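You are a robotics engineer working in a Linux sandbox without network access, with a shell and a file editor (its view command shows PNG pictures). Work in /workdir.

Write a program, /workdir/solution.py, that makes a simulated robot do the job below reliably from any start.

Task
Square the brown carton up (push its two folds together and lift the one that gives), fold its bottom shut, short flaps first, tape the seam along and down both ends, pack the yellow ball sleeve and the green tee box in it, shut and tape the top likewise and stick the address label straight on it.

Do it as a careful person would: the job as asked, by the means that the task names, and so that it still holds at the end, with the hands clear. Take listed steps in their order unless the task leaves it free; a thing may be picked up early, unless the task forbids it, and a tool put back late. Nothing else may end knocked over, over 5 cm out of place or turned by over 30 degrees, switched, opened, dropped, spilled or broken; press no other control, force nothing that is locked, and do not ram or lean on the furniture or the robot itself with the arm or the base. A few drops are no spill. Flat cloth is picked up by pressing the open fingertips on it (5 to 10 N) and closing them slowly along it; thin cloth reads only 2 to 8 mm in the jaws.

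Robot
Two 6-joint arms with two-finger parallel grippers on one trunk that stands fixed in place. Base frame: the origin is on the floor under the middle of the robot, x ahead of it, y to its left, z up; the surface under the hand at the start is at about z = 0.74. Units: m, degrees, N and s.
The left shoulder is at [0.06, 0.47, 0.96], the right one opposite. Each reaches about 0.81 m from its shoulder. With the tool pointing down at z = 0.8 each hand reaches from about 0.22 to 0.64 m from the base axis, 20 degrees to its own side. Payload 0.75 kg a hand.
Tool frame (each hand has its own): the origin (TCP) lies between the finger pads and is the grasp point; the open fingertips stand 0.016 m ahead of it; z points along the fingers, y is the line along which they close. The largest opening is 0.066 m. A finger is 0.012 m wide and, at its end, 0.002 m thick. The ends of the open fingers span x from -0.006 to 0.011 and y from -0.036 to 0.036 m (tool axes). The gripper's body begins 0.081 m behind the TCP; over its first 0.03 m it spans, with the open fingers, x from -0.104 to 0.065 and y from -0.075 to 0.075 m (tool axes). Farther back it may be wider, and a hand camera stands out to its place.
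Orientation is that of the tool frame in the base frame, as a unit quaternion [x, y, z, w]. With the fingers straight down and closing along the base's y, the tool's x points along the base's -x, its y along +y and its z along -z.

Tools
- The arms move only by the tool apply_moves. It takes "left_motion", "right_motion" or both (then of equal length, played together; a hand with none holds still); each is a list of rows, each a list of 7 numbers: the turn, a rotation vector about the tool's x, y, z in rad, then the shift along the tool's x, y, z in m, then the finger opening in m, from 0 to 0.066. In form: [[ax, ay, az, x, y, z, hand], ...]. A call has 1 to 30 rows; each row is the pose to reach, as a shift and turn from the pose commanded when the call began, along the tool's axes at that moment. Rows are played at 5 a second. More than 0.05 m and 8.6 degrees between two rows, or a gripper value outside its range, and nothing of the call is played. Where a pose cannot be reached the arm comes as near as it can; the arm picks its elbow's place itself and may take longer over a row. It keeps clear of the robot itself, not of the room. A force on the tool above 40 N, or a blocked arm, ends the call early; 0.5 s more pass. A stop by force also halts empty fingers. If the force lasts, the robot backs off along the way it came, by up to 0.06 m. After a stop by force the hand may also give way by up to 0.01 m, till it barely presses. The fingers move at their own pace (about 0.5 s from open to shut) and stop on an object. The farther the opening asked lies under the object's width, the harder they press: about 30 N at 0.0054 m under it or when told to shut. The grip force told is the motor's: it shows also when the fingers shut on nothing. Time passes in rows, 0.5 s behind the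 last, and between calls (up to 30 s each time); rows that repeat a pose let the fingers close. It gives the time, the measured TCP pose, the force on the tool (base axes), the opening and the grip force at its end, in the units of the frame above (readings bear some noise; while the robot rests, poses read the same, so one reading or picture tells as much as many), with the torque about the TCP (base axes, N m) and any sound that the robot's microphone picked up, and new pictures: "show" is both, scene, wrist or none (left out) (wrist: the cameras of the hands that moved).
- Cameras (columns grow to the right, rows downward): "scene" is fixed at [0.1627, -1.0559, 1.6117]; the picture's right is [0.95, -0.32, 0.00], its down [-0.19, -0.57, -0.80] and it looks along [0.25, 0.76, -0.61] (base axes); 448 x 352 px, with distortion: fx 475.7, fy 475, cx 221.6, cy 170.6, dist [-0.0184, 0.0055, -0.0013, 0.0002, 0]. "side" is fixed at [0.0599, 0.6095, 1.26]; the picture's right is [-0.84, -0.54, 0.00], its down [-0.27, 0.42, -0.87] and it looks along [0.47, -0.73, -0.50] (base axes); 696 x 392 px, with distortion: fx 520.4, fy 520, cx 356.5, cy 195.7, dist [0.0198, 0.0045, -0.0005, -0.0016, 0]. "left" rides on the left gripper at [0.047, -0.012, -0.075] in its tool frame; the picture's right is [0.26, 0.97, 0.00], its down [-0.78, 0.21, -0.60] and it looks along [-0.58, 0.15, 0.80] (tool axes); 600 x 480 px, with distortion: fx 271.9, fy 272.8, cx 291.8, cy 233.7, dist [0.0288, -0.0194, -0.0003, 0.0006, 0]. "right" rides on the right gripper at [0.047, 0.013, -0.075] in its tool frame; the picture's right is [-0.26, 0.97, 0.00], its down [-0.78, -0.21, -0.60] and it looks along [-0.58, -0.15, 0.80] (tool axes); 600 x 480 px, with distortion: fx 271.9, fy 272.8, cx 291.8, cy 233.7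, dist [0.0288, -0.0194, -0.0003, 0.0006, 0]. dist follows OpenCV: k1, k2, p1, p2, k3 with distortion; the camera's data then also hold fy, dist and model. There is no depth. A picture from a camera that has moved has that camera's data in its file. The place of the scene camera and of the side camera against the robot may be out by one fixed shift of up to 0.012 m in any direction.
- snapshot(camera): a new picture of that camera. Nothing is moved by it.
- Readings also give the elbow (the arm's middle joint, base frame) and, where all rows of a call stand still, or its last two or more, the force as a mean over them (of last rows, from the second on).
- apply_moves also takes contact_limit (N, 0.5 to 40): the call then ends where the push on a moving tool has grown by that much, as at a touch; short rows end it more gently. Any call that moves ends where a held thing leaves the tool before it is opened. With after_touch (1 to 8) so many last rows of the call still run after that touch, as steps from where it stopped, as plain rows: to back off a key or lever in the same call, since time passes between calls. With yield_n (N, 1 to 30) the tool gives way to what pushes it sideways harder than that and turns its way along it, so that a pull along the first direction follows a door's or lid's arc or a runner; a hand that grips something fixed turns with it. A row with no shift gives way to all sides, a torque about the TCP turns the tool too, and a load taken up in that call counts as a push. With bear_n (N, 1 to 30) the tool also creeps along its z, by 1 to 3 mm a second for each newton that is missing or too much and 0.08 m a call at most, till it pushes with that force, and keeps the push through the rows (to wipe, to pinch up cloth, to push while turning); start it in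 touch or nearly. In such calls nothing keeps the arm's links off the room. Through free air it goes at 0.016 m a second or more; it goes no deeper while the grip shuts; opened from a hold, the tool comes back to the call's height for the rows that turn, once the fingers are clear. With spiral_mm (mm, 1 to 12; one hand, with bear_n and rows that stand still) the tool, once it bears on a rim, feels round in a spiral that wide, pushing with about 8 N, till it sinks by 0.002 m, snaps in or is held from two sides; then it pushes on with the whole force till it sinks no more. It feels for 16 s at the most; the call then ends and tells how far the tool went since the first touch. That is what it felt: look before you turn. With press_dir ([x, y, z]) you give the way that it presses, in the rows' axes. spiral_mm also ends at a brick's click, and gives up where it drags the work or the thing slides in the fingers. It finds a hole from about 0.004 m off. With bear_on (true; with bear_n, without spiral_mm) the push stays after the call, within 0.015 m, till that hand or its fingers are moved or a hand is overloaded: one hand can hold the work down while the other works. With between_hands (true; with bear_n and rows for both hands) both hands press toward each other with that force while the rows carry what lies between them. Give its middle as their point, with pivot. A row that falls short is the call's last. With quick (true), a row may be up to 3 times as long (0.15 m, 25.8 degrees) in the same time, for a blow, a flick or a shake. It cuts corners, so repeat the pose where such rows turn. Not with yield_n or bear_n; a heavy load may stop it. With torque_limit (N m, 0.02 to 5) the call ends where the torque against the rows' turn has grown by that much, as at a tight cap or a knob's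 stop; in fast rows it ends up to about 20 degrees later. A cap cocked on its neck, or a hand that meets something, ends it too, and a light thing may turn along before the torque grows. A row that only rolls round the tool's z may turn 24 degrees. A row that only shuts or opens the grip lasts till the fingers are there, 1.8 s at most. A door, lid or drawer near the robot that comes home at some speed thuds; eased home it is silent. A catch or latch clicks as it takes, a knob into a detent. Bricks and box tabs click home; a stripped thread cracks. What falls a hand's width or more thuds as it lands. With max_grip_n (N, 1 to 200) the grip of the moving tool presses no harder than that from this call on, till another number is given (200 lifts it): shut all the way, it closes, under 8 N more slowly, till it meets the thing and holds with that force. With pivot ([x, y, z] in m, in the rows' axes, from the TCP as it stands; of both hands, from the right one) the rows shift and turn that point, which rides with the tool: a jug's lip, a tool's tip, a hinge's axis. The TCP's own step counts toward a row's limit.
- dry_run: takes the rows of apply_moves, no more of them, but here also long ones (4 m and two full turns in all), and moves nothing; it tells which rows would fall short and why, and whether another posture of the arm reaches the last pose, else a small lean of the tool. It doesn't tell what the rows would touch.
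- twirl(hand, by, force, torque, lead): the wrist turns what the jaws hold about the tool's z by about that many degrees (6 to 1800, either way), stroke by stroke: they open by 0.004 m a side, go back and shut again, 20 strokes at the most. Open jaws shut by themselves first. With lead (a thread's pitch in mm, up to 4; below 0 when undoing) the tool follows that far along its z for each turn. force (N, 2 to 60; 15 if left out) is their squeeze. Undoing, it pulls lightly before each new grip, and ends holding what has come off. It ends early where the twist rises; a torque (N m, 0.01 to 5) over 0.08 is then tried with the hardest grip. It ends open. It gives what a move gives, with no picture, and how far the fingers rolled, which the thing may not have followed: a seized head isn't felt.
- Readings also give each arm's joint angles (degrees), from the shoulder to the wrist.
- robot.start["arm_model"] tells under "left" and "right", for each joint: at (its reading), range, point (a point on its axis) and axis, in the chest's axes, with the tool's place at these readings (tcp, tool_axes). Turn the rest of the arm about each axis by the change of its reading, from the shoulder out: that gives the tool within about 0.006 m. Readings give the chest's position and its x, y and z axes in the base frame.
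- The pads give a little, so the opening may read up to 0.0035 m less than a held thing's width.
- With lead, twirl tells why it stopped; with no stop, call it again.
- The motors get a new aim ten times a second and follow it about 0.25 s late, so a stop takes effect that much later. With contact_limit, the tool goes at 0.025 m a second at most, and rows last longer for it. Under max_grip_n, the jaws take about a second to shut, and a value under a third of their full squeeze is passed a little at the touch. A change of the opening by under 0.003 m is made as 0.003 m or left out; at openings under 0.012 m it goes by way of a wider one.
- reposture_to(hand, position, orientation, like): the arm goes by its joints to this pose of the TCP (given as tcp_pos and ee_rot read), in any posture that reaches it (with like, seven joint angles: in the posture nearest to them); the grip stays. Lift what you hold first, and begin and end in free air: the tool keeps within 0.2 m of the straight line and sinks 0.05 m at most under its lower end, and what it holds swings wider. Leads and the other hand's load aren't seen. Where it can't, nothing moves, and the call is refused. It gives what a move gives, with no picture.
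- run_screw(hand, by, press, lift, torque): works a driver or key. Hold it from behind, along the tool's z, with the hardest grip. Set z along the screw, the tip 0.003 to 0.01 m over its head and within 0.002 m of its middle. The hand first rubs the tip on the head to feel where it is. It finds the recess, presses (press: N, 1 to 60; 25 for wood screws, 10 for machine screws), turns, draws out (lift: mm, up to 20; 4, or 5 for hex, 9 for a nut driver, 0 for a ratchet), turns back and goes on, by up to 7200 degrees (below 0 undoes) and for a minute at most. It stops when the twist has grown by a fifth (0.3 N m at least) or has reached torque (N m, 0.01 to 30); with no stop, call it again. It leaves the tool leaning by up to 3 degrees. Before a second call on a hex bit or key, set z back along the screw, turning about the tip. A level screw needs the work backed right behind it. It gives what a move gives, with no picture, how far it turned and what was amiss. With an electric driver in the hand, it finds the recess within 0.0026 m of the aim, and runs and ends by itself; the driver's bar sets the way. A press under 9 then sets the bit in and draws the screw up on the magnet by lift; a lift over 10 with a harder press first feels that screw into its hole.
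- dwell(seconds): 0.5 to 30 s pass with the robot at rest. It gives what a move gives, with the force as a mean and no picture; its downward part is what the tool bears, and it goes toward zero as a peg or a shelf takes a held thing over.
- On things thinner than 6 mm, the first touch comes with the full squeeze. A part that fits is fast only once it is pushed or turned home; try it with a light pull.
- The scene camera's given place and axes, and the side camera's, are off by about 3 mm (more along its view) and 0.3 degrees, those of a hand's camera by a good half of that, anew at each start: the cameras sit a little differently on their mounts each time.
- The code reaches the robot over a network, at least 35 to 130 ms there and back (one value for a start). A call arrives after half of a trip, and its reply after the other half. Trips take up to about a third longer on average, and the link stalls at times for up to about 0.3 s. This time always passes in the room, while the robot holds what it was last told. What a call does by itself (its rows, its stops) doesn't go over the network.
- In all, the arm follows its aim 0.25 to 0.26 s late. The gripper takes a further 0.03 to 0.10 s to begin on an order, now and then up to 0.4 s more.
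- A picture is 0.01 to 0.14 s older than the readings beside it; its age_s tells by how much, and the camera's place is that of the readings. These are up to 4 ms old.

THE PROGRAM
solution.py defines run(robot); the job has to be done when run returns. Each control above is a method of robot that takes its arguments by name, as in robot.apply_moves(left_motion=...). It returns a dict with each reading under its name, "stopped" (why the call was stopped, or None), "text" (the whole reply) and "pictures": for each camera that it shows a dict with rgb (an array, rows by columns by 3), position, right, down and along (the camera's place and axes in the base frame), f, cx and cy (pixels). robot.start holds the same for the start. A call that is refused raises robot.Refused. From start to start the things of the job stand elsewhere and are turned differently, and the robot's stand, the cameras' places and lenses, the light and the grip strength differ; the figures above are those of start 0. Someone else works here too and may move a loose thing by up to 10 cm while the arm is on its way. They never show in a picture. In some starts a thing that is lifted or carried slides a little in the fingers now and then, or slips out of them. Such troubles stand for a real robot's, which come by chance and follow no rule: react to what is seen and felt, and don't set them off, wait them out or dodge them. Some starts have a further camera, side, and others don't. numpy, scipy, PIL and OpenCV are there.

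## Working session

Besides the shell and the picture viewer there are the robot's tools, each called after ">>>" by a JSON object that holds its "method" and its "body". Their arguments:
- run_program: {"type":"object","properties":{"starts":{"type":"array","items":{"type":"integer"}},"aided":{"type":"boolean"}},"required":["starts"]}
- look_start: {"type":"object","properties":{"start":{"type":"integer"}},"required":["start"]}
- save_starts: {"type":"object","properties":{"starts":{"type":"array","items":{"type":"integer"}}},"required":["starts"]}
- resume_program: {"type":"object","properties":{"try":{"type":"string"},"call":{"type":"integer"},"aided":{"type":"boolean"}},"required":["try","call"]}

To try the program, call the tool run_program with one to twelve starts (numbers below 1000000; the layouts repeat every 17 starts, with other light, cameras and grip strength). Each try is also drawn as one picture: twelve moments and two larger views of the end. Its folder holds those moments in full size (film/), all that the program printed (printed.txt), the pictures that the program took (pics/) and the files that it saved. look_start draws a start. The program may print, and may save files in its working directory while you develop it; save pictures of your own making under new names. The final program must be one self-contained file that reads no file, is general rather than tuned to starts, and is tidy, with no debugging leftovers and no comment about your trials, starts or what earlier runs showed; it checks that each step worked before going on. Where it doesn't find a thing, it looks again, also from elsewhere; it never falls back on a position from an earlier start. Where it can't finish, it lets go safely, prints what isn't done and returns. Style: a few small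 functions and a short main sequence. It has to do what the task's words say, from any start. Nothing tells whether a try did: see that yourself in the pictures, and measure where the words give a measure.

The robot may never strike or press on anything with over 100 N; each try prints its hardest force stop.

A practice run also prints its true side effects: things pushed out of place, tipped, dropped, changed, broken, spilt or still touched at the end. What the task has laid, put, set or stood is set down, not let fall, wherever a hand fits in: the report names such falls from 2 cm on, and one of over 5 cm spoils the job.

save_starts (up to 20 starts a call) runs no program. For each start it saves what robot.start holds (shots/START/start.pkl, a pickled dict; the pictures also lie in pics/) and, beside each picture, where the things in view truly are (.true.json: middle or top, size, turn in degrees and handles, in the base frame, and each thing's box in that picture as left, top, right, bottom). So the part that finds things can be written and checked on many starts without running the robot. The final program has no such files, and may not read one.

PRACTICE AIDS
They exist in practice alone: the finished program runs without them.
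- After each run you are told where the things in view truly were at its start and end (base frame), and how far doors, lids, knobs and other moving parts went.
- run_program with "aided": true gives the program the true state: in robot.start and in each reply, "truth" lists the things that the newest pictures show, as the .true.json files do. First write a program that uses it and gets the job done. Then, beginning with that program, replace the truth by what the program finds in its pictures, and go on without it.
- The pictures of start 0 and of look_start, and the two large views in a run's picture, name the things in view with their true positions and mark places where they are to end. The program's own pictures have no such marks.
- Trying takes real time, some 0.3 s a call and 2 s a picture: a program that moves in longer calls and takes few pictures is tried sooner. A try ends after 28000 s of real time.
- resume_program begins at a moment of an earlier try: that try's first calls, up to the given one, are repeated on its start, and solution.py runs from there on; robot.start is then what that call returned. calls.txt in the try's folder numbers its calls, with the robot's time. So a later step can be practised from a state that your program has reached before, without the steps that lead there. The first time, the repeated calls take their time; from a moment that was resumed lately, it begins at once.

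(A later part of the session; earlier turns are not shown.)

```bash
cd /workdir/new; cat e_steps.py | head -560
```

```text
# ---------------------------------------------------------------- setting down, and trying again

def from_above(*path):
    return [moved(path[0], 0.06 * Z), *path]


def put_down(arm, place):
    """Set down what the hand holds, and let go."""
    hand = place @ pose(inv(arm.in_hand)[:3, 3], arm.taken.T)
    hanging = TABLE - corners(carried(hand @ arm.in_hand, arm.held.parts()))[:, 2].min()
    arm.begin(lambda: [moved(hand, max(0.11, hanging + 0.04) * Z), hand], margin=0.004)
    arm.move(moved(hand, 0.012 * Z), step=0.012)
    arm.leave(place)
    arm.move(moved(hand, 0.002 * Z), step=0.003)
    arm.jaws(min(arm.width + 0.025, OPEN))
    arm.shift(0.07 * Z, step=0.015)


def withdraw(arm):
    """Put back what the hand holds, and get it clear of whatever it touches."""
    arm.push = np.zeros(3)
    for _ in range(3):
        with suppress(Failed):
            return put_down(arm, arm.origin) if arm.held else arm.let_go(np.clip(arm.width + 0.015 * (not arm.grip), 0.035, OPEN))


def seek(rig, thing, arms):
    """Look for a thing with these hands, if need be from other sides and all over the table."""
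    last = thing.T
    spots = sorted(grid((0.35, 0.55), np.arange(-0.65, 0.4, 0.25), last[2, 3]), key=lambda spot: distance(pose(spot), last))
    looks = [(last, 80, (0.12, 0.12, 0.8)), (last, 40, (0.3, 0.3, np.pi)), (last, 110, (0.3, 0.3, np.pi))]
    for thing.T, around, reach in looks + [(pose(spot, last[:3, :3]), 40, (0.21, 0.21, np.pi)) for spot in spots]:
        with suppress(Failed):
            for arm in arms:
                arm.watch(thing, around)
            return rig.locate(thing, reach=reach, guises=thing.guises())
    thing.T = last
    raise Failed(f"the {thing.name} is lost")


def strayed(rig, *things):
    """How far the first thing is from where it was thought to be, as far as the cameras show it from where they are."""
    try:
        return rig.locate(*things)
    except Failed:
        return 0.0


def attempt(step, rig, thing, *more, arms=None):
    """Do a step on a thing; where that fails, get the hands clear, look again and begin the step anew."""
    for _ in range(6):
        try:
            return step(rig, thing, *more)
        except Failed as why:
            print(f"Beginning a step anew, as {why}.")
        for arm in arms or rig.arms:
            withdraw(arm)
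            if arm.held:
                raise Failed(f"the {arm.held.name} cannot be put down")
        seek(rig, thing, arms or rig.arms)
        for arm in arms or rig.arms:
            arm.watch(rig.carton)
    return step(rig, thing, *more)


def dragging(carton, goal, x, z, lean, toward):
    """The path of a hand whose fingertips press on the carton's top, over the spot x, z, and draw it to a pose."""
    T = tool(np.r_[at(carton.T, [x, 0, z])[:2], corners(carton.boxes())[:, 2].max()], tilt(heading(toward), lean), x=-heading(toward))
    return from_above(T, goal @ inv(carton.T) @ T)


def drag(rig, carton, goal, spots):
    """Draw the carton toward a pose, with each of the hands on the best of its spots.

    The fingertips of a single hand draw best open and side by side; those of two hands are shut, so that it can turn.
    Chance has a say in the choice, so that fingertips that slip are set on another way the next time."""
    def dislike(x, z, lean, toward):
        return lean / 60 + RANDOM.uniform(0, 0.2) + 3 * (len(spots) == 1) * abs(heading(toward + 90) @ (goal - carton.T)[:3, 3])

    path, ends = partial(dragging, carton, goal), []
    for arm, option in [(arm, arm.begin(path, spots[arm], carton, OPEN * (len(spots) == 1), dislike=dislike)) for arm in spots]:
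        _, start, end = path(*option)
        ends.append(moved(end, arm.press(-7 * Z, start)))
        arm.push = arm.push + 3 * (end - start)[:3, 3] / max(distance(start, end), 0.02)
    rig.together(ends, arms=spots, step=0.01)
    carton.T = goal
    for arm in spots:
        arm.lift_off()
    rig.locate(carton, reach=(0.05, 0.05, 0.4))


def brushing(rig, start, end):
    """A cost for how close the carton comes to other things on its way between two poses."""
    way = [box for s in np.linspace(0.2, 1, 5) for box in rig.carton.placed(blend(start, end, s)).boxes()]
    return lacking(gap(way, rig.furniture[1:] + rig.boxes(rig.carton)), 0.025)


def next_stop(rig, start, goal):
    """Where to draw the carton next on its way to a pose, round what is in the way."""
    direct = blend(start, goal, 0.1 / max(distance(start, goal), 0.1))
    stops = [pose(start[:3, 3] + rot(Z, a) @ (direct - start)[:3, 3], direct[:3, :3]) for a in range(-60, 61, 15)]
    return min(stops, key=lambda stop: distance(stop, goal) / 0.05 + max(brushing(rig, start, stop), brushing(rig, goal, goal)))


def slide(rig, carton, goal, hand):
    """Bring the carton to a pose. One hand only draws it along; it takes both to turn it, as it lies flat."""
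    goal, directions = carton.placed(goal).T, range(-180, 180, 45)
    ends = {arm: list(product([-0.14 * SIGN[arm.side]], (-0.03, 0.03, 0.08), (0, 15, 30), directions)) for arm in rig.arms}
    for _ in range(8):
        stop = next_stop(rig, carton.T, goal)
        if carton.skew < 10 and angle(carton.T, goal) > 6 and all(
                arm.choose(partial(dragging, carton, stop), ends[arm], carton)[0] < 1 for arm in ends):
            drag(rig, carton, stop, ends)
        elif distance(carton.T, goal) > 0.015:
            hand.other.watch(carton)
            stop = next_stop(rig, carton.T, pose(goal[:3, 3], carton.T[:3, :3]))
            drag(rig, carton, stop, {hand: list(product([0], [0], (0, 12), directions))})
        else:
            return
    raise Failed("the carton does not slide into place")


# ---------------------------------------------------------------- squaring the carton

def fold(skew):
    """Where the fold that gives is, in the frame of the wall that lies on the table."""
    return LENGTH / 2 * X + WIDTH * heading(skew)


def on_lying(carton, tip, lean, x, sway=0.0):
    """A tool pose given in the frame of the wall that lies on the table: x toward the fold that gives, y up."""
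    return carton.T @ carton.wall(2) @ pose(tip, rot(Y, sway)) @ tool(np.zeros(3), rot(Z, lean) @ -Y, x=x)


def at_low_fold(carton, off, along, sway, k):
    return on_lying(carton, np.array([-LENGTH / 2 - 0.001 - off, -CARD, along]), 45, k * Z, sway)


LOW_FOLD = list(product((0, -0.015, 0.015), (0, -20, 20), (-1, 1)))


def at_high_fold(carton, skew, off=0.0):
    return on_lying(carton, fold(skew) + [0.005 + off, 0.001, 0], -38, X)


def on_upper_wall(carton, skew, side):
    along, lean = {"left": (0.16, 35), "right": (0.04, -17)}[side]
    return on_lying(carton, fold(skew) + [-along, 0.005, 0], lean, SIGN[side] * X)


def push_folds(rig, carton):
    """Push the two folds together and lift the one that gives, till the walls stand upright."""
    left, right = rig.arms
    first = carton.skew if carton.skew > 5 else 0

    def tips(skew, off=0.0, up=0.0):
        return moved(at_low_fold(carton, off, *spot), low + up * Z), moved(at_high_fold(carton, skew, off), high + up * Z)

    def push(force, skew):
        right.push = force * foot @ unit(-LENGTH / 2 * X - fold(skew) - 0.05 * Y * (skew > 20))
        left.push, right.push = -right.push * [1, 1, 0] - 3 * Z, right.push - 3 * Z * (skew == 0)
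        rig.together(tips(skew), tips(skew), step=0.005 if skew < 40 else 0.01)

    spot = left.begin(lambda *spot: from_above(at_low_fold(carton, 0.012, *spot)), LOW_FOLD, carton, 0.0, margin=0.005,
                      dislike=lambda along, sway, _: 20 * abs(along) + abs(sway) / 50)
    right.begin(lambda: from_above(at_high_fold(carton, first, 0.012), at_high_fold(carton, 90)), work=carton, width=OPEN)
    foot, low = (carton.T @ carton.wall(2))[:3, :3], left.press(-4 * Z, at_low_fold(carton, 0.012, *spot))
    high = RANDOM.uniform(-0.004, 0) * Z if first else right.press(-4 * Z, at_high_fold(carton, 0, 0.012))
    left.push = right.push = np.zeros(3)
    rig.together(tips(first, 0.012, 0.002), step=0.01)  # leaning fingertips would jam if they slid on the table
    rig.together(tips(first, 0, 0.002), step=0.005)
    push(0, first)
    for skew in [first, first, first + 3] + [skew for skew in (10, 20, 40, 60, 75, 88) if skew > first + 6]:
        push(np.interp(skew, (20, 40, 75, 88), (22, 12, 10, 6)), skew)
    carton.become(carton.skewed(91))
    carton.spread = RACKING
    left.push, right.push = np.zeros(3), -2 * foot[:, 0] - 6 * Z
    rig.together(*[(left.aim, moved(right.aim, -0.003 * Z))] * 3)
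    left.shift(0.015 * Z - 0.02 * foot[:, 0], step=0.005)


def overbend(rig, carton):
    """While the left hand keeps the walls up, the right one takes over and bends them on, for they spring back."""
    left, right = rig.arms

    def top(side, skew=None):
        return on_upper_wall(carton, skew or carton.skew, side)

    left.begin(lambda: from_above(top("left")), work=carton, width=OPEN)
    if carton.skew < 75:
        raise Failed("the fold did not give")
    left.press(-10 * Z, top("left"))
    right.push = np.zeros(3)
    right.move(moved(right.aim, 0.015 * Z), moved(top("right"), 0.015 * Z), step=0.008)
    offset = right.press(-10 * Z, top("right"))
    left.lift_off()
    left.watch(carton, 100)
    for skew in (100, 110, 120, 130, 134):
        right.push = carton.T[:3, 0] - np.interp(skew, (100, 120), (10, 3)) * Z
        right.move(moved(top("right", skew), offset), step=0.01)
    right.push = np.zeros(3)
    right.move(*[moved(top("right", skew), offset) for skew in range(130, 75, -5)], step=0.01)
    carton.become(carton.skewed(80))
    right.lift_off()


def over_edge(x, lean, k):
    """The tool's pose in a flap's frame, with the jaws over the flap's end."""
    return tool(np.array([x, -CARD / 2, FLAP - 0.028]), rot(Y, lean) @ -Z, y=k * Y)


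def carrying(carton, place, pitch, lean, k):
    """The path of the hand that takes the lying carton by its topmost flap and sets it down at a place."""
    goal, hold = carton.placed(place).T, carton.crease(3) @ over_edge(0, lean, k)
    taken, halfway = swung(hold, rot(X, pitch)), blend(carton.T, goal, 0.4)
    halfway[2, 3] = TABLE + 0.19
    down = moved(goal, 0.001 * Z) @ (hold if goal[2, 2] > 0.9 else taken)
    return [backed(carton.T @ taken, 0.06), carton.T @ taken, halfway @ hold, moved(goal, 0.045 * Z) @ hold, down, backed(down, 0.06)]


CARRYING = list(product((22, 35), (-10, -20, -35, -50, -65), (1, -1)))


def carry(rig, carton, place):
    arm, path = rig.right, partial(carrying, carton, place)
    rig.left.watch(carton.placed(rig.bench), 100)
    _, taken, *rest, _ = path(*arm.begin(path, CARRYING, carton, 0.04, margin=0.02,
                                         dislike=lambda pitch, lean, k: pitch / 30 + abs(lean + 20) / 100))
    arm.grasp(taken, 22, 0.001, 0.014)
    arm.take(carton)
    arm.move(*rest, step=0.012)
    arm.leave(place)
    arm.let_go()


def square(rig, carton):
    place = carton.placed(rig.squaring_place, skew=2.0).skewed(carton.skew).T
    carton.spread = SLIDING if carton.skew < 10 else RACKING
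    if carton.skew < 10:
        slide(rig, carton, place, rig.right)
    elif distance(carton.T, place) > 0.05 or angle(carton.T, place) > 15:
        carry(rig, carton, place)
    push_folds(rig, carton)
    overbend(rig, carton)
    rig.locate(carton)
    if carton.skew < 65:
        raise Failed("the carton fell flat again")


def stand_up(rig, carton):
    if carton.T[2, 2] < 0.9:
        if carton.skew < 65:
            square(rig, carton)
        carry(rig, carton, rig.bench)
    carton.spread = FLAPPING


# ---------------------------------------------------------------- folding the flaps

def beside(rig, arm, side):
    """What the hand has to keep clear of while it works on a flap."""
    return arm.obstacles(rig.carton) + carried(rig.carton.T, rig.carton.parts(but=side))


def take_flap(arm, T):
    arm.grasp(T, 22, 0.001, 0.012)


def hold(rig, carton, arm, place):
    """Take the near long flap and slide the carton to a place.

    Once the carton has a floor, and so cannot tip or rack, the flap is also leant out of the short flaps' way."""
    def path(lean, k):
        hand = over_edge(0.07 * SIGN[arm.side], lean * SIGN[arm.side], k)
        there = carton.placed(place).flap(2, -6 if carton.lower.any() else None)
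        return [backed(carton.flap(2) @ hand, 0.06), carton.flap(2) @ hand, there @ hand]

    option = arm.begin(path, product((15, 30, 45, 60), (1, -1)), carton, 0.035, dislike=lambda lean, k: ((lean - 35) / 60) ** 2)
    _, start, end = path(*option)
    take_flap(arm, start)
    arm.move(moved(end, 0.002 * Z), end, step=0.01)
    carton.T, carton.upper[2] = carton.placed(place).T, -2


def crease_short(rig, carton):
    """Break the right short flap's crease by bending it in the jaws, or else a push on it would rack the walls."""
    arm = rig.right

    def bent(x, lean, k, folds):
        return [moved(carton.flap(1, a), 0.002 * Z) @ over_edge(x, lean, k) for a in folds]

    def path(x, lean, k, to):
        poses = bent(x, lean, k, np.linspace(carton.upper[1], to, 4))
        return [backed(poses[0], 0.06), *poses]

    *grip, to = arm.begin(path, product((-0.035, 0, 0.035), range(-45, 46, 15), (1, -1), (36, 42, 48)), carton, 0.035,
                          boxes=beside(rig, arm, 1), dislike=lambda x, lean, k, to: (lean / 90) ** 2 - to / 25)
    take_flap(arm, path(*grip, to)[1])
    arm.move(*bent(*grip, np.r_[np.linspace(carton.upper[1], to, 12), np.linspace(to, 20, 5)]))
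    carton.upper[1] = 20
    arm.let_go()


def push_short(rig, carton, side, to):
    """Push a short flap over with the shut fingertips; gives the way back.

    They push near its end and close to the wall that is held, for there they rack the walls the least."""
    arm, near = rig.arms[side], 1 - 2 * side

    def pushing(option, folds, off=0.0):
        sway, lean, k = option
        tips = [rot(X, -a) @ [0.056 * near, -CARD - 0.002 - off, 0.063] for a in folds]
        return [carton.skewed(90).flap(side, 0) @ tool(tip, rot(Y, -near * sway) @ tilt(Y, lean), x=k * X) for tip in tips]

    def folds(count):
        return np.linspace(min(carton.upper[side], 30), to, count)

    option = arm.begin(lambda *option: pushing(option, folds(1), 0.045) + pushing(option, folds(5)), product((18, 24), (15, 30), (1, -1)),
                       carton, 0.0, boxes=beside(rig, arm, side), dislike=lambda sway, lean, k: sway / 100)
    arm.move(*pushing(option, folds(1), 0.012))
    arm.move(*pushing(option, folds(28)), step=0.005)
    carton.become(carton.skewed(90))
    carton.upper[side] = 90
    return pushing(option, np.linspace(to, 50, 8)) + pushing(option, [40], 0.04)


def pinch_short(rig, carton):
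    """Pinch the right short flap down against its wall, so that it springs back no further than shut."""
    arm = rig.right

    def path(x, sway, k):
        return [carton.flap(1, 0) @ tool(np.array([x, y, z]), rot(Y, -sway) @ -Z, x=k * X)
                for y, z in ((0.018, 0.07), (0.018, -0.026), (0, -0.026))]

    above, wide, narrow = path(*arm.begin(path, product((0.015, 0.03, 0.04, 0.05), (10, 20, 30), (1, -1)), carton, OPEN,
                                          look=False, boxes=beside(rig, arm, 1), margin=0.02))
    arm.move(wide, step=0.008)
    with suppress(Failed):  # the flap's end slips along the pad, which the robot may take for a loss
        arm.move(*[blend(wide, narrow, s) for s in (0.25, 0.5, 0.75)], grip=[0.055, 0.045, 0.035])
    with suppress(Failed):
        arm.move(narrow, narrow, grip=0.009)
    with suppress(Failed):
        arm.jaws(0, 10)
    doubled = arm.width > 1.5 * CARD
    with suppress(Failed):
        arm.move(*[blend(narrow, wide, s) for s in (0.5, 1, 1)], grip=[0.04, 0.055, 0.055])
    arm.move(wide, above, grip=0.055)
    carton.upper[1] = 90 if doubled else 10
    if not doubled:
        raise Failed("the short flap has not gone down")


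def bend_long(rig, carton, side, back_to):
    """The right hand takes a long flap by its side edge, bends it over and eases it back a way; it keeps hold."""
    arm, end = rig.right, 1 if side == 2 else -1

    def bent(lean, k, folds):
        hand = tool(np.array([end * (LENGTH / 2 - 0.023), -CARD / 2, 0.06]), rot(Y, end * lean) @ -Z, y=k * Y)
        return [carton.flap(side, a) @ hand for a in folds]

    def path(*grip):
        poses = bent(*grip, np.linspace(carton.upper[side], 78, 4))
        return [backed(poses[0], 0.06), *poses]

    grip = arm.begin(path, product((60, 75, 90, 105), (1, -1)), carton, 0.035, boxes=beside(rig, arm, side),
                     dislike=lambda lean, k: ((lean - 90) / 60) ** 2)
    take_flap(arm, path(*grip)[1])
    if side == 2:
        carton.T = carton.placed(rig.bench).T
        arm.move(path(*grip)[1], step=0.01)
    arm.move(*bent(*grip, np.r_[np.linspace(carton.upper[side], 78, 16), np.linspace(78, back_to, 6)]))
    carton.upper[side] = back_to - 3


def on_flaps(rig, carton, way):
    """Bring the left hand over the seam; gives its poses on a way of places across and above the seam."""
    def path(lean, k):
        return [carton.T @ tool(np.array([0.065, y, TOP + z]), tilt(-X, lean), y=k * Y) for y, z in way]

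    return path(*rig.left.begin(path, product((30, 40, 45), (1, -1)), carton, OPEN, dislike=lambda lean, k: -lean / 100))


def press_flaps(rig, carton, T):
    rig.left.press(-12 * Z, T)
    rig.left.jaws(0.036)
    if rig.left.press(-16 * Z, T)[2] > 0.012:
        raise Failed("the flaps do not lie flat")
    carton.upper[:] = 90


def shut_right(rig, carton):
    """Fold the right short flap in, while the left hand holds the carton."""
    if not carton.lower.any() and carton.upper[1] < 12:
        crease_short(rig, carton)
    hold(rig, carton, rig.left, rig.bench)
    rig.right.move(*push_short(rig, carton, 1, 110), step=0.01)
    carton.upper[1] = 56
    pinch_short(rig, carton)


def shut_left(rig, carton):
    """Fold the left short flap in, and the far long flap over it, which then keeps it from coming up."""
    hold(rig, carton, rig.right, rig.bench)
    rig.left.let_go()
    way_back = push_short(rig, carton, 0, 99)
    rig.right.let_go()
    bend_long(rig, carton, 3, 33)
    rig.right.let_go()
    rig.left.move(*way_back, step=0.01)
    rig.left.watch(carton)


def shut_long(rig, carton):
    """Fold the near long flap over, and press both long flaps down with the left hand, which stays there."""
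    bend_long(rig, carton, 2, 62)
    _, *over, half, flat = on_flaps(rig, carton, ((-0.027, 0.097), (-0.027, 0.055), (-0.004, 0.044), (0.002, 0.025), (0, 0.002)))
    rig.left.move(*over, step=0.008)
    rig.left.push = -6 * Z
    rig.left.move(half, step=0.004)
    rig.right.let_go(0.025)
    press_flaps(rig, carton, flat)


def shut(rig, carton):
    for step in (shut_right, shut_left, shut_long):
        attempt(step, rig, carton)


# ---------------------------------------------------------------- taping

def on_handle(lean):
    """The tool's pose in the gun's frame, with the jaws over the front of the handle."""
    return pose([-0.055, -0.018, -0.003], axes(tilt(X, lean), y=Y))


TIPPED = inv(moved(on_handle(38), [-0.006, 0, -0.002]))
HANDLE_END = np.array([-0.13, -0.018, 0])


def tip_over(rig, gun):
    """Push the gun, which stands on an edge, over on to its plate."""
    def path(toward):
        return from_above(*[tool(at(gun.T, ROLL + off * Z) + 0.03 * Z, -Z, x=heading(toward)) for off in (0.05, -0.01)])

    rig.right.move(*path(*rig.right.begin(path, product(range(0, 360, 45)), gun, 0.0)), step=0.008)
    rig.right.shift(0.08 * Z)


def lay_again(rig, gun):
    """Lift the gun by its handle's end, so that it swings down between the pads, and lay it at its place, head first."""
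    arm = rig.right

    def hand(T, lean, k, ahead, up):
        return pose(at(T, HANDLE_END + ahead * X) + up * Z, rot(T[:3, 1], lean) @ axes(-Z, y=k * T[:3, 1]))

    def lifting(*grip):
        return [hand(gun.T, *grip, 0, up) for up in (0.09, 0.006, 0.31)]

    def lowering(lean):
        arc = (0.2, 0.31), (0.2, 0.25), (0.125, 0.247), (0.06, 0.23), (0, 0.195), (0, 0.002)
        return [hand(rig.gun_place, lean, k, *spot) for spot in arc]

    lean, k = arm.begin(lifting, product((-20, 0, 20), (1, -1)), gun, 0.045)
    _, taken, hanging = lifting(lean, k)
    arm.grasp(taken, 200, 0.012, 0.026)
    arm.take(gun)
    arm.move(hanging, step=0.012)
    arm.in_hand = pose(R=hanging[:3, :3].T @ axes(np.cross(gun.T[:3, 1], Z), x=-Z)) @ pose(-HANDLE_END)
    path = lowering(*arm.begin(lowering, product((-40, -20, 0, 20))))
    arm.leave(rig.gun_place)
    arm.move(*path, step=0.01)
    arm.let_go(0.045)


def put_back(rig, gun):
    """Get the gun to lie at its place, also if it has fallen."""
    if rig.right.held:
        put_down(rig.right, rig.gun_place)
    for _ in range(4):
        if distance(gun.T, rig.gun_place) < 0.03 and angle(gun.T, rig.gun_place) < 12:
            return
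        (lay_again if abs(gun.T[2, 2]) > 0.5 else tip_over)(rig, gun)
        seek(rig, gun, [rig.right])
    raise Failed("the gun does not get back to its place")


def take_gun(rig, gun):
    """Take the gun by its handle; as it is lifted, it tips till the handle's end bears on the hand.

    Its place is where it first lay, or where someone else has put it since."""
    arm = rig.right

    def path(lean, glance):
        return [gun.T @ on_handle(glance) @ pose([0.035, 0, -0.153]), moved(gun.T @ on_handle(lean), 0.1 * Z), gun.T @ on_handle(lean)]

    put_back(rig, gun)
    _, above, taken = path(*arm.begin(path, product((34, 26, 18, 10), (0, 25)), gun, 0.045, margin=0.002,
                                      dislike=lambda lean, glance: glance / 25 - lean / 40))
    arm.move(above)
    if distance(gun.T, rig.gun_place) > 0.035:
        rig.gun_place = gun.T
    arm.grasp(taken, 200, 0.012, 0.026)
    arm.take(gun)
    arm.origin, arm.in_hand = rig.gun_place, TIPPED
    arm.move(moved(taken, 0.12 * Z), step=0.01)


def rolling(rig, x, z, lean=0.0, pry=0.0):
    """The tool's pose with the gun upright and its roller x along the seam and z above the carton's top."""
    R = rot(Y, lean) @ axes(Y, x=-Z)
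    T = pose(np.array([x, 0, TOP + z]) - R @ ROLLER, R) @ inv(rig.right.in_hand)
    return rig.carton.T @ swung(T, rot(Y, -pry))


WALL, TAPE_START, TAPE_END = -LENGTH / 2 - CARD - ROLLER_RADIUS, -0.048, 0.03
CLEAR = WALL - 0.15, 0.03


def roll_up(rig, carton):
    """Stick the tape's end on the right wall and roll it up to the wall's edge."""
    arm, hand = rig.right, partial(rolling, rig)
    arm.begin(lambda: [hand(*CLEAR), hand(WALL, TAPE_START, 8), hand(WALL, TAPE_START, 8, 18), hand(WALL, 0.012),
                       hand(TAPE_END, 0.012), hand(TAPE_END, 0.11, -25)], work=carton, look=False)
    arm.move(hand(WALL - 0.04, 0.02))
    rig.locate(carton, rig.gun)
    if angle(arm.in_hand, TIPPED) > 16:
        raise Failed("the gun has turned in the fingers")
    arm.move(hand(WALL - 0.04, 0.02), hand(WALL - 0.02, TAPE_START, 8))
    arm.push = 4 * carton.T[:3, 0]
    for pry in range(8, 24, 3):
        arm.move(hand(WALL, TAPE_START, 8, pry), step=0.005)
        if rig.heard("rip"):
            break
    arm.move(hand(WALL, TAPE_START, 8, pry + 2), hand(WALL, 0.002, 8, pry + 2), step=0.003)
    arm.push = np.zeros(3)
    arm.move(hand(WALL - 0.003, 0.004, 8), hand(WALL, 0.026, 4), step=0.005)


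def roll_along(rig, carton):
    """Roll the tape on along the seam to beyond its middle, and cut it."""
    arm, hand = rig.right, partial(rolling, rig)
    rig.locate(carton, rig.gun)
    arm.move(hand(WALL + 0.024, 0.024), hand(WALL + 0.024, 0.016), step=0.005)
    offset = arm.press(-9 * Z, hand(WALL + 0.024, ROLLER_RADIUS))
    arm.move(moved(hand(TAPE_END, ROLLER_RADIUS), offset), step=0.008)
    arm.push = np.zeros(3)
    arm.move(hand(TAPE_END, 0.04), hand(TAPE_END, 0.11, -25), step=0.01)
    rig.locate(carton, rig.gun)
    arm.move(hand(WALL - 0.04, 0.07), hand(*CLEAR))


ON_SEAM = grid(np.arange(-0.1, 0.015, 0.005), (-0.01, 0.01), TOP + 0.001)
ON_WALL = np.array([[-LENGTH / 2 - CARD - 0.001, y, TOP - down] for y in (-0.01, 0.01) for down in np.arange(0.005, 0.04, 0.004)])


def taped(rig, carton, points):
    return rig.redder(*at(carton.T, [points, points * [1, 4.5, 1]])) > 0.85
```

```bash
cd /workdir/new; sed -n 560,980p e_steps.py; cat f_main.py
```

```text
def tape_strip(rig, gun):
    """Lay a strip from the right wall to beyond the seam's middle, while the left hand holds the flaps down."""
    take_gun(rig, gun)
    rig.left.press(-16 * Z, rig.left.aim)
    roll_up(rig, rig.carton)
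    roll_along(rig, rig.carton)
    try:
        attempt(put_back, rig, gun, arms=[rig.right])
    except Failed as why:
        print(f"The tape gun is not back at its place, as {why}.")
    rig.right.watch(rig.carton)
    if not (taped(rig, rig.carton, ON_SEAM) and taped(rig, rig.carton, ON_WALL)):
        raise Failed("the tape has gaps")


def squeezing(way, hold, *grip):
    """A hand's path to a carton, along a way with it and off again; `hold` gives its pose on it at a step of the way."""
    stages = [(0, 0.05), (0, 0.015), *[(step, 0) for step in range(len(way))], (-1, 0.015), (-1, 0.05)]
    return [way[step] @ hold(step, *grip, off) for step, off in stages]


def squeezing_cost(rig, way, holds, grips, dislike):
    return sum(arm.choose(partial(squeezing, way(), hold), grips, rig.carton, arm.obstacles(rig.carton), dislike)[0]
               for arm, hold in zip(rig.arms, holds))


def squeeze(rig, carton, force, way, holds, grips, dislike):
    """Squeeze the carton between the hands and lead it along way()."""
    chosen = [arm.begin(lambda *grip: squeezing(way(), hold, *grip), grips, carton, OPEN, boxes=arm.obstacles(carton), dislike=dislike)
              for arm, hold in zip(rig.arms, holds)]

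    def hands(step, off):
        return [carton.T @ hold(step, *grip, off) for hold, grip in zip(holds, chosen)]

    rig.together(hands(0, 0.05), hands(0, 0.015), step=0.01)
    if strayed(rig, carton) > 0.015:
        raise Failed("the carton has moved")
    rig.together(hands(0, 0.004), step=0.01)
    for step, carton.T in [(0, carton.T), *enumerate(way())]:
        left, right = hands(step, 0)
        rig.right.push = force * unit((at(left, 0.016 * Z) - at(right, 0.016 * Z)) * [1, 1, 0])
        rig.left.push = -rig.right.push
        rig.together((left, right), step=0.012, turn=4)
    rig.left.push = rig.right.push = np.zeros(3)
    rig.together(hands(-1, 0.015), step=0.003)
    rig.together(hands(-1, 0.05), step=0.01)


def at_corner(out, _, roll, lean, k, off):
    """The open fingertips astride one of the carton's upright edges; `out` is the level way out of that corner."""
    R = rot(out, roll) @ axes(tilt(-out, 90 - lean), y=k * np.cross(Z, out))
    inward = OPEN / 2 * np.cos(np.radians(roll)) - 0.007 * np.sin(np.radians(lean))
    corner = np.sign(out) * [LENGTH / 2 + CARD, WIDTH / 2 + CARD, 0] + (HEIGHT / 2 - 0.016 - OPEN / 2 * abs(R[2, 1])) * Z
    return tool(corner + (min(off, 0.015) - inward) * out + max(off - 0.015, 0) * Z, R[:, 2], y=R[:, 1])


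def turn(rig, carton):
    """Give the shut carton half a turn on the bench, in two strokes, each time by two opposite corners."""
    grips, goal = list(product(range(-45, 46, 15), (35, 50, 62, 72), (1, -1))), carton.placed(swung(rig.bench, rot(Z, 180))).T
    stops = [moved(swung(goal, rot(Z, -rest)), shift) for rest in (70, 90) for shift in grid((0, -0.025, -0.05), (-0.03, 0, 0.03), 0)]

    def dislike(roll, lean, k):
        return abs(roll) / 200 + abs(lean - 45) / 100

    def way(start, end):
        return [blend(start, end, s) for s in np.linspace(0, 1, 5)]

    def holds(start, end):
        out = max(map(heading, (45, 135, 225, 315)), key=lambda corner: blend(start, end, 0.5)[1, :3] @ corner)
        return partial(at_corner, out), partial(at_corner, -out)

    def cost(*stroke):
        return brushing(rig, *stroke) + squeezing_cost(rig, partial(way, *stroke), holds(*stroke), grips, dislike)

    for _ in range(4):
        if angle(carton.T, goal) < 12:
            return
        stop = goal if angle(carton.T, goal) < 110 else min(
            stops, key=lambda T: cost(carton.T, T) + cost(T, goal) + lacking(T[0, 3] - rig.near_edge - 0.04, 0.04))
        squeeze(rig, carton, 6, lambda: way(carton.T, stop), holds(carton.T, stop), grips, dislike)
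        seek(rig, carton, rig.arms)
    raise Failed("the carton does not turn")


def hold_shut(rig, carton):
    press_flaps(rig, carton, on_flaps(rig, carton, ((0, 0.05), (0, 0.003)))[1])


def tape(rig, carton):
    """Tape the seam in two halves, with a half turn of the carton between them."""
    carton.spread = RACKING
    attempt(tape_strip, rig, rig.gun, arms=[rig.right])
    rig.left.lift_off()
    rig.left.watch(carton)
    attempt(turn, rig, carton)
    carton.T = carton.T @ pose(R=rot(Z, 180))
    attempt(hold_shut, rig, carton)
    attempt(tape_strip, rig, rig.gun, arms=[rig.right])
    rig.left.lift_off()


def flipping(carton, place):
    """How to squeeze the carton so as to turn it over about its seam: the way, the holds, the grips and their dislike."""
    turns = np.linspace(0, 180, 7)
    leans = 11 * np.cos(np.radians(np.r_[0, turns, 180]))

    def way():
        over = [swung(place, rot(Y, a)) for a in turns]
        return [carton.T, *[moved(T, 0.195 * Z) for T in over], moved(over[-1], (TOP - 0.002) * Z)]

    def on_wall(side, step, roll, k, off):
        tip = np.array([0, -CARD - off - 0.007 * abs(np.sin(np.radians(leans[step]))), 0])
        return carton.wall(side) @ pose(-0.008 * Z, rot(Y, roll)) @ tool(tip, rot(X, -leans[step]) @ Y, y=k * X)

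    holds = partial(on_wall, 0), partial(on_wall, 1)
    return way, holds, list(product(range(-30, 31, 10), (1, -1))), lambda roll, k: abs(roll) / 60


def flip(rig, carton):
    unturned = carton.placed(carton.T)
    squeeze(rig, carton, 10, *flipping(carton, rig.bench))
    carton.become(carton.placed(rig.bench, skew=90.0, upper=np.zeros(4), lower=np.full(4, 90.0), spread=FLAPPING * (np.arange(11) != 6)))
    seek(rig, carton, rig.arms)
    if taped(rig, unturned.placed(carton.T), ON_SEAM):
        carton.become(unturned.placed(carton.T))
        raise Failed("the taped side is still up")


# ---------------------------------------------------------------- the goods

def picking(thing, along, lean, turn_by, depth=0.016):
    """The path to one of the goods, with the jaws over its long sides."""
    (_, half), = thing.bright
    tip = np.array([along * (half[0] - 0.016), 0, half[2] - depth])
    return from_above(thing.T @ pose(R=rot(Z, turn_by)) @ tool(tip, tilt(X, lean), x=-X))


def pick(arm, thing, grips):
    """Take one of the goods by the best of these grips, and lift it."""
    above, taken = picking(thing, *arm.begin(partial(picking, thing), grips, thing, OPEN,
                                             dislike=lambda along, lean, *_: abs(lean) / 200 + abs(along) / 2))
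    across = 2 * thing.bright[0][1][1]
    arm.grasp(taken, 15, across - 0.006, across + 0.002)
    arm.take(thing)
    arm.move(above, step=0.015)


def unfit(rig, thing, T):
    """How badly this place suits one of the goods while the carton is worked on."""
    boxes = carried(T, thing.parts())
    (x, y, _), reach = corners(boxes).T, np.linalg.norm((T[:3, 3] - SHOULDER["left"])[:2])
    return (lacking(gap(boxes, rig.work_room), 0.02) ** 0.5 + 2 * lacking(gap(boxes, rig.boxes(thing)), 0.04)
            + lacking(gap(boxes, carton_room(rig.packing_place)), 0.08)
            + lacking(min(x.min() - rig.near_edge, rig.left_end - y.max()), 0.012)
            + lacking(min(0.62 - reach, reach - 0.34), 0.05) ** 0.5)


PARKING = list(product((-0.5, 0, 0.5), range(-45, 46, 15), (0, 180), (0.02,)))


def effort(arm, thing, grips=PARKING):
    return arm.choose(partial(picking, thing), grips, thing)[0]


def park(rig, thing):
    """Move one of the goods out of the way; where the left hand cannot reach it, the right one passes it on."""
    places = [(pose(p, rot(Z, a)),) for a in range(0, 360, 45)
              for p in grid(np.arange(0.25, 0.64, 0.03), np.arange(-0.02, 0.5, 0.03), thing.T[2, 3])]
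    for arm in rig.arms[::-1] if effort(rig.left, thing) > effort(rig.right, thing) + 2 else [rig.left]:
        if unfit(rig, thing, thing.T) > 0.3:
            pick(arm, thing, PARKING)
            _, place, _ = arm.choose(lambda T: from_above(T @ inv(arm.in_hand)), places,
                                     dislike=lambda T: 4 * unfit(rig, thing, T) + np.abs(T[:2, 3] - [0.5, 0.4]) @ [1, 3])
            put_down(arm, *place or [arm.origin])
            rig.locate(thing)
            if arm is rig.right:
                arm.watch(rig.carton)
    if unfit(rig, thing, thing.T) > 1.5:
        raise Failed(f"the {thing.name} is still in the way")


def is_in(carton, thing):
    return np.all(np.abs(at(inv(carton.T), thing.T[:3, 3])) < np.array([LENGTH, WIDTH, HEIGHT]) / 2)


def pack(rig, thing, along, roll, incline):
    """Lay one of the goods across the carton's floor. The hand only fits in leaning, with its fingers near the far wall."""
    arm, carton, floor = rig.left, rig.carton, 0.0055 - HEIGHT / 2

    def inside(x, height, yaw=0.0, rolled=0.0):
        R = rot(Z, yaw) @ rot(Y, -rolled)
        return carton.T @ tool(rot(Z, yaw) @ [0, -0.052, 0] + [x, 0, floor + height], R @ tilt(-Y, 32), x=R @ Y)

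    def path(yaw):
        return [inside(0, 0.25, yaw), inside(0, 0.175, yaw), inside(0, 0.165), inside(along, 0.1, 0, roll), inside(along, 0.05, 0, roll)]

    def above_floor():
        return at(inv(carton.T), corners(thing.boxes()))[:, 2].min() - floor

    if is_in(carton, thing):
        return
    grips = [(1, 32 - incline, a) for a in (0, 180)]
    if effort(arm, thing, grips) > 3:
        park(rig, thing)
    pick(arm, thing, grips)
    yaw, = arm.begin(path, [(50,), (-50,)], carton)
    if strayed(rig, thing) > 0.012:
        raise Failed(f"the {thing.name} has slid in the fingers")
    arm.move(*path(yaw), step=0.015)
    for limit in (7, 12):
        if above_floor() > 0.008:
            arm.shift(-(above_floor() + 0.005) * Z, contact_limit=limit)
    arm.leave(pose(thing.T[:3, 3], axes(Z, x=thing.T[:3, 0])), carton.T[2, 3] + floor)
    arm.jaws(arm.width + 0.011)
    arm.move(inside(along, 0.1, 0, roll), inside(0, 0.15), backed(inside(0, 0.15), 0.08), step=0.015)
    rig.locate(thing, carton, reach=(0.04, 0.03, 0.4))
    if not is_in(carton, thing):
        raise Failed(f"the {thing.name} is not in the carton")


def fill(rig, carton):
    attempt(hold, rig, carton, rig.left, rig.packing_place)
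    rig.left.let_go()
    attempt(pack, rig, rig.sleeve, 0.039, 9, 3)
    attempt(pack, rig, rig.tees, -0.023, 0, 12)
    rig.things = [carton, rig.feeder, rig.gun]


# ---------------------------------------------------------------- the label

PINCHED = (0.015 - LABEL[0] / 2) * X


def on_label(sway, k):
    """The tool's pose in the label's frame, with the jaws over the label's free end."""
    R = rot(Y, 15) @ rot(Z, -sway)
    return tool(PINCHED + 0.018 * np.sin(np.radians(sway)) * Y, R @ X, y=k * R @ Z)


def label_place(carton, arm):
    """On the near long flap, with the label's free end toward the hand that lays it."""
    return carton.T @ pose([0, 0.039, TOP], rot(Z, 90 - 90 * SIGN[arm.side]))


def peeling(feeder, *grip):
    T = feeder.T @ on_label(*grip)
    return [backed(T, 0.05), T, *[moved(T, feeder.T[:3, :3] @ by) for by in ([-0.003, 0, 0.015], [-0.023, 0, 0.045], [-0.05, 0, 0.1])]]


def laying(place, grip, height, ahead=0.0):
    """The tool's pose while it lowers the label to a place, far end first."""
    return place @ pose(PINCHED + [ahead, 0, height], rot(Y, 8)) @ pose(-PINCHED) @ on_label(*grip)


def plan_label(rig, feeder):
    """The hand and the grip that best serve to peel and to lay the label, and where the carton is out of their way."""
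    carton = rig.carton.placed(rig.bench)

    def to_peel(arm, grip, *things):
        with supposing(rig, things=[feeder, rig.gun, *things]):
            return arm.choose(partial(peeling, feeder), [grip], feeder, rig.furniture + rig.boxes(), margin=0.02)[0]

    def to_lay(arm, grip):
        path = [laying(label_place(carton, arm), grip, height) for height in (0.09, 0.005)]
        return arm.choose(lambda: path, work=rig.carton, boxes=rig.furniture + feeder.boxes() + carton.boxes())[0]

    def aside(place):
        return (to_peel(arm, grip, carton.placed(place)) + distance(place, carton.T)
                + lacking(gap(carton.placed(place).boxes(), rig.boxes(rig.carton)), 0.03))

    arm, grip = min([(arm, (-SIGN[arm.side] * sway, k)) for arm in rig.arms for sway in (-10, 0, 10, 20) for k in (1, -1)],
                    key=lambda way: to_peel(*way) + to_lay(*way))
    return arm, grip, min([moved(carton.T, -SIGN[arm.side] * y * Y) for y in np.arange(0, -0.34, -0.02)], key=aside)


def peel(rig, feeder, arm, grip):
    """Take the label by its free end and peel it off; it then droops from the jaws."""
    arm.begin(partial(peeling, feeder), [grip], feeder, 0.024)
    _, taken, *peeled = peeling(feeder, *grip)
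    arm.grasp(taken, 200, -1, 0.003)
    arm.take(Thing("label", WHITE, feeder.bright).placed(feeder.T, floor=None))
    arm.in_hand = arm.in_hand @ pose(PINCHED, rot(Y, 19)) @ pose(-PINCHED)
    arm.move(*peeled, step=0.005)
    return arm.held


def lay(rig, carton, arm, grip):
    """Lower the label on to its place, allowing for how it is seen to hang in the jaws."""
    label = arm.held
    if not label:
        raise Failed("the label is lost")
    arm.begin(lambda: [laying(label_place(carton, arm), grip, height) for height in (0.09, 0.005)], work=carton)
    arm.move(laying(label_place(carton, arm), grip, 0.045))
    with suppress(Failed):
        rig.locate(label, carton, reach=(0.025, 0.025, 0.2))
    place = label_place(carton, arm)
    off = inv(place) @ label.T
    aimed = place @ inv(pose(off[:3, 3] * [1, 1, 0], rot(Z, bearing(off[:, 0]))))
    arm.move(laying(aimed, grip, 0.045), laying(aimed, grip, 0.025, 0.004), laying(aimed, grip, 0.005), step=0.005)
    arm.leave(place, place[2, 3])


def press_on(rig, label, arm):
    """Hold the label's far half down while the other hand lets go, and press it on from end to end."""
    other, along = arm.other, label.T[:3, 0]

    def pad(x, lean, k):
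        return label.T @ tool(np.array([x, 0, 0.003]), tilt(-X, lean), y=k * Y)

    option = arm.begin(lambda *option: from_above(pad(0.03, *option), pad(0, *option)), product((25, 35), (1, -1)), rig.carton,
                       0.028, look=False)
    offset = arm.press(-6 * Z, pad(0.03, *option))
    with suppress(Failed):
        other.move(*[moved(other.aim, 0.004 * Z)] * 2, grip=0.008)
    other.move(moved(other.aim, -0.03 * along), step=0.004, grip=0.008)
    other.shift(0.05 * (Z - along))
    other.watch(rig.carton)
    for x in np.linspace(0.04, -0.04, 7):
        arm.push = np.zeros(3)
        arm.move(moved(arm.aim, 0.006 * Z), moved(pad(x, *option), offset + 0.006 * Z))
        arm.push = -8 * Z
        arm.move(*[moved(pad(x, *option), offset)] * 2)
    arm.lift_off()
    arm.watch(rig.carton)


def label_carton(rig, carton):
    arm, grip, aside = plan_label(rig, rig.feeder)
    attempt(slide, rig, carton, aside, arm.other)
    arm.other.watch(carton)
    label = attempt(peel, rig, rig.feeder, arm, grip)
    attempt(slide, rig, carton, rig.bench, arm.other, arms=[arm.other])
    arm.other.watch(carton)
    attempt(lay, rig, carton, arm, grip, arms=[arm.other])
    press_on(rig, label, arm.other)
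    rig.locate(label, carton)
    if abs(label.T[:3, 0] @ carton.T[:3, 1]) > np.sin(np.radians(8)):
        raise Failed("the label lies askew")


# ---------------------------------------------------------------- where to work

def turning_room(place):
    return [(place @ pose(0.13 * Z, rot(Z, a)), np.array([0.127, 0.034, 0.13])) for a in range(0, 180, 30)]


def carton_room(place):
    return carried(place, [block([-0.108, -0.078, 0], [0.108, 0.078, 0.18])])


def best_place(rig, fixed, room, wish, weights, labour=lambda place: 0):
    """The place near the wished one where the standing carton has its room(place), stays on the table and is easy to work on."""
    def cost(place):
        return (lacking(gap(room(place), fixed), 0.025) + lacking(place[0, 3] - rig.near_edge - 0.07, 0.035)
                + np.abs(place[:2, 3] - wish) @ weights)

    places = [standing(*wish + shift[:2]) for shift in grid(np.arange(-0.12, 0.1, 0.01), np.arange(-0.1, 0.04, 0.01))]
    return min(sorted(places, key=cost)[:36], key=lambda place: cost(place) + labour(place))


def flipping_cost(rig, place):
    """What it takes to turn the carton over here, also if it should stand a little farther out."""
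    carton = rig.carton.placed(moved(place, 0.006 * X), skew=90.0, upper=np.full(4, 90.0))
    return squeezing_cost(rig, *flipping(carton, moved(place, 0.006 * X)))


def squaring_room(rig, flat):
    """What the flat carton sweeps on its way to where it lies, and what it sweeps as it is squared there."""
    way = [pose(blend(rig.carton.T, flat.T, drawn)[:3, 3], blend(rig.carton.T, flat.T, swung_by)[:3, :3])
           for drawn, swung_by in ((0.3, 0), (0.6, 0.3), (1, 0.5))]
    return ([box for T in way for box in flat.placed(T).boxes()],
            [box for skew in (flat.skew, 90, 135) for box in flat.skewed(skew).boxes()])


def squaring_cost(rig, fixed, place):
    flat = rig.carton.placed(place)
    cost = sum(lacking(gap(boxes, fixed), 0.02) for boxes in squaring_room(rig, flat))
    cost += lacking(min(at(place, [x, 0, 0.04])[0] for x in (-0.2, 0.2)) - rig.near_edge, 0.02)
    cost += angle(place, rig.carton.T) / 100 + distance(place, rig.bench)
    for arm, skew, path, options in (
            (rig.left, 45, lambda k: [at_low_fold(flat, 0.012, 0, 0, k)], [(-1,), (1,)]),
            (rig.left, 90, lambda: [on_upper_wall(flat, 90, "left")], [()]),
            (rig.right, 90, lambda: [at_high_fold(flat, skew, 0.012) for skew in (0, 45, 90)], [()]),
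            (rig.right, 135, lambda: [on_upper_wall(flat, skew, "right") for skew in (80, 135)], [()]),
            (rig.right, 80, partial(carrying, flat.skewed(80), rig.bench), CARRYING[:10])):
        if cost > 4:
            return np.inf
        cost += arm.choose(path, options, boxes=fixed + flat.skewed(skew).boxes(), margin=0.02)[0]
    return cost


def plan_places(rig):
    """Choose where the carton is folded and taped, packed, and squared, and what room all that takes."""
    fixed = rig.furniture[1:] + rig.feeder.boxes() + rig.gun.boxes()
    rig.gun_place = rig.gun.T
    places = [pose(p, rot(Z, a) @ axes(-X, x=Y)) for a in range(-20, 41, 10)
              for p in grid(np.arange(0.32, 0.52, 0.02), np.arange(-0.32, -0.09, 0.025))]
    with supposing(rig, things=[rig.feeder, rig.gun]):
        rig.bench = best_place(rig, fixed, turning_room, np.array([0.41, -0.04]), (2, 4), partial(flipping_cost, rig))
        rig.squaring_place = min(places, key=partial(squaring_cost, rig, fixed))
    rig.packing_place = best_place(rig, fixed, carton_room, np.array([rig.bench[0, 3], 0.03]), (2, 12))
    flat = rig.carton.placed(rig.squaring_place)
    rig.work_room = (turning_room(rig.bench) + carton_room(rig.packing_place) + sum(squaring_room(rig, flat), [])
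                     + carried(rig.bench, [block([0, -0.06, 0], [0.32, 0.06, 0.1])])
                     + carried(flat.T @ flat.wall(2), [block([-0.25, 0, -0.06], [0, 0.1, 0.06])]))


def clear_bench(rig, _):
    plan_places(rig)
    for thing in sorted((rig.sleeve, rig.tees), key=partial(effort, rig.left)):
        attempt(park, rig, thing)
    rig.left.watch(rig.carton)


# ---------------------------------------------------------------- the job

JOB = [("clear the bench", clear_bench),
       ("square the carton", partial(attempt, square)),
       ("stand it up", partial(attempt, stand_up)),
       ("shut its bottom", shut),
       ("tape its bottom", tape),
       ("turn it over", partial(attempt, flip)),
       ("pack it", fill),
       ("shut its top", shut),
       ("tape its top", tape),
       ("stick the label on", label_carton)]


def find_things(rig):
    for _ in range(2):
        with suppress(Failed):
            return look_round(rig)
    look_round(rig)


def run(robot):
    rig, done = Rig(robot), 0
    try:
        find_things(rig)
        for _, step in JOB:
            step(rig, rig.carton)
            done += 1
    except (Failed, robot.Refused) as why:
        print(f"Stopped, as {why}. Not done: {', '.join(what for what, _ in JOB[done:])}.")
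        for arm in rig.arms:
            withdraw(arm)
```

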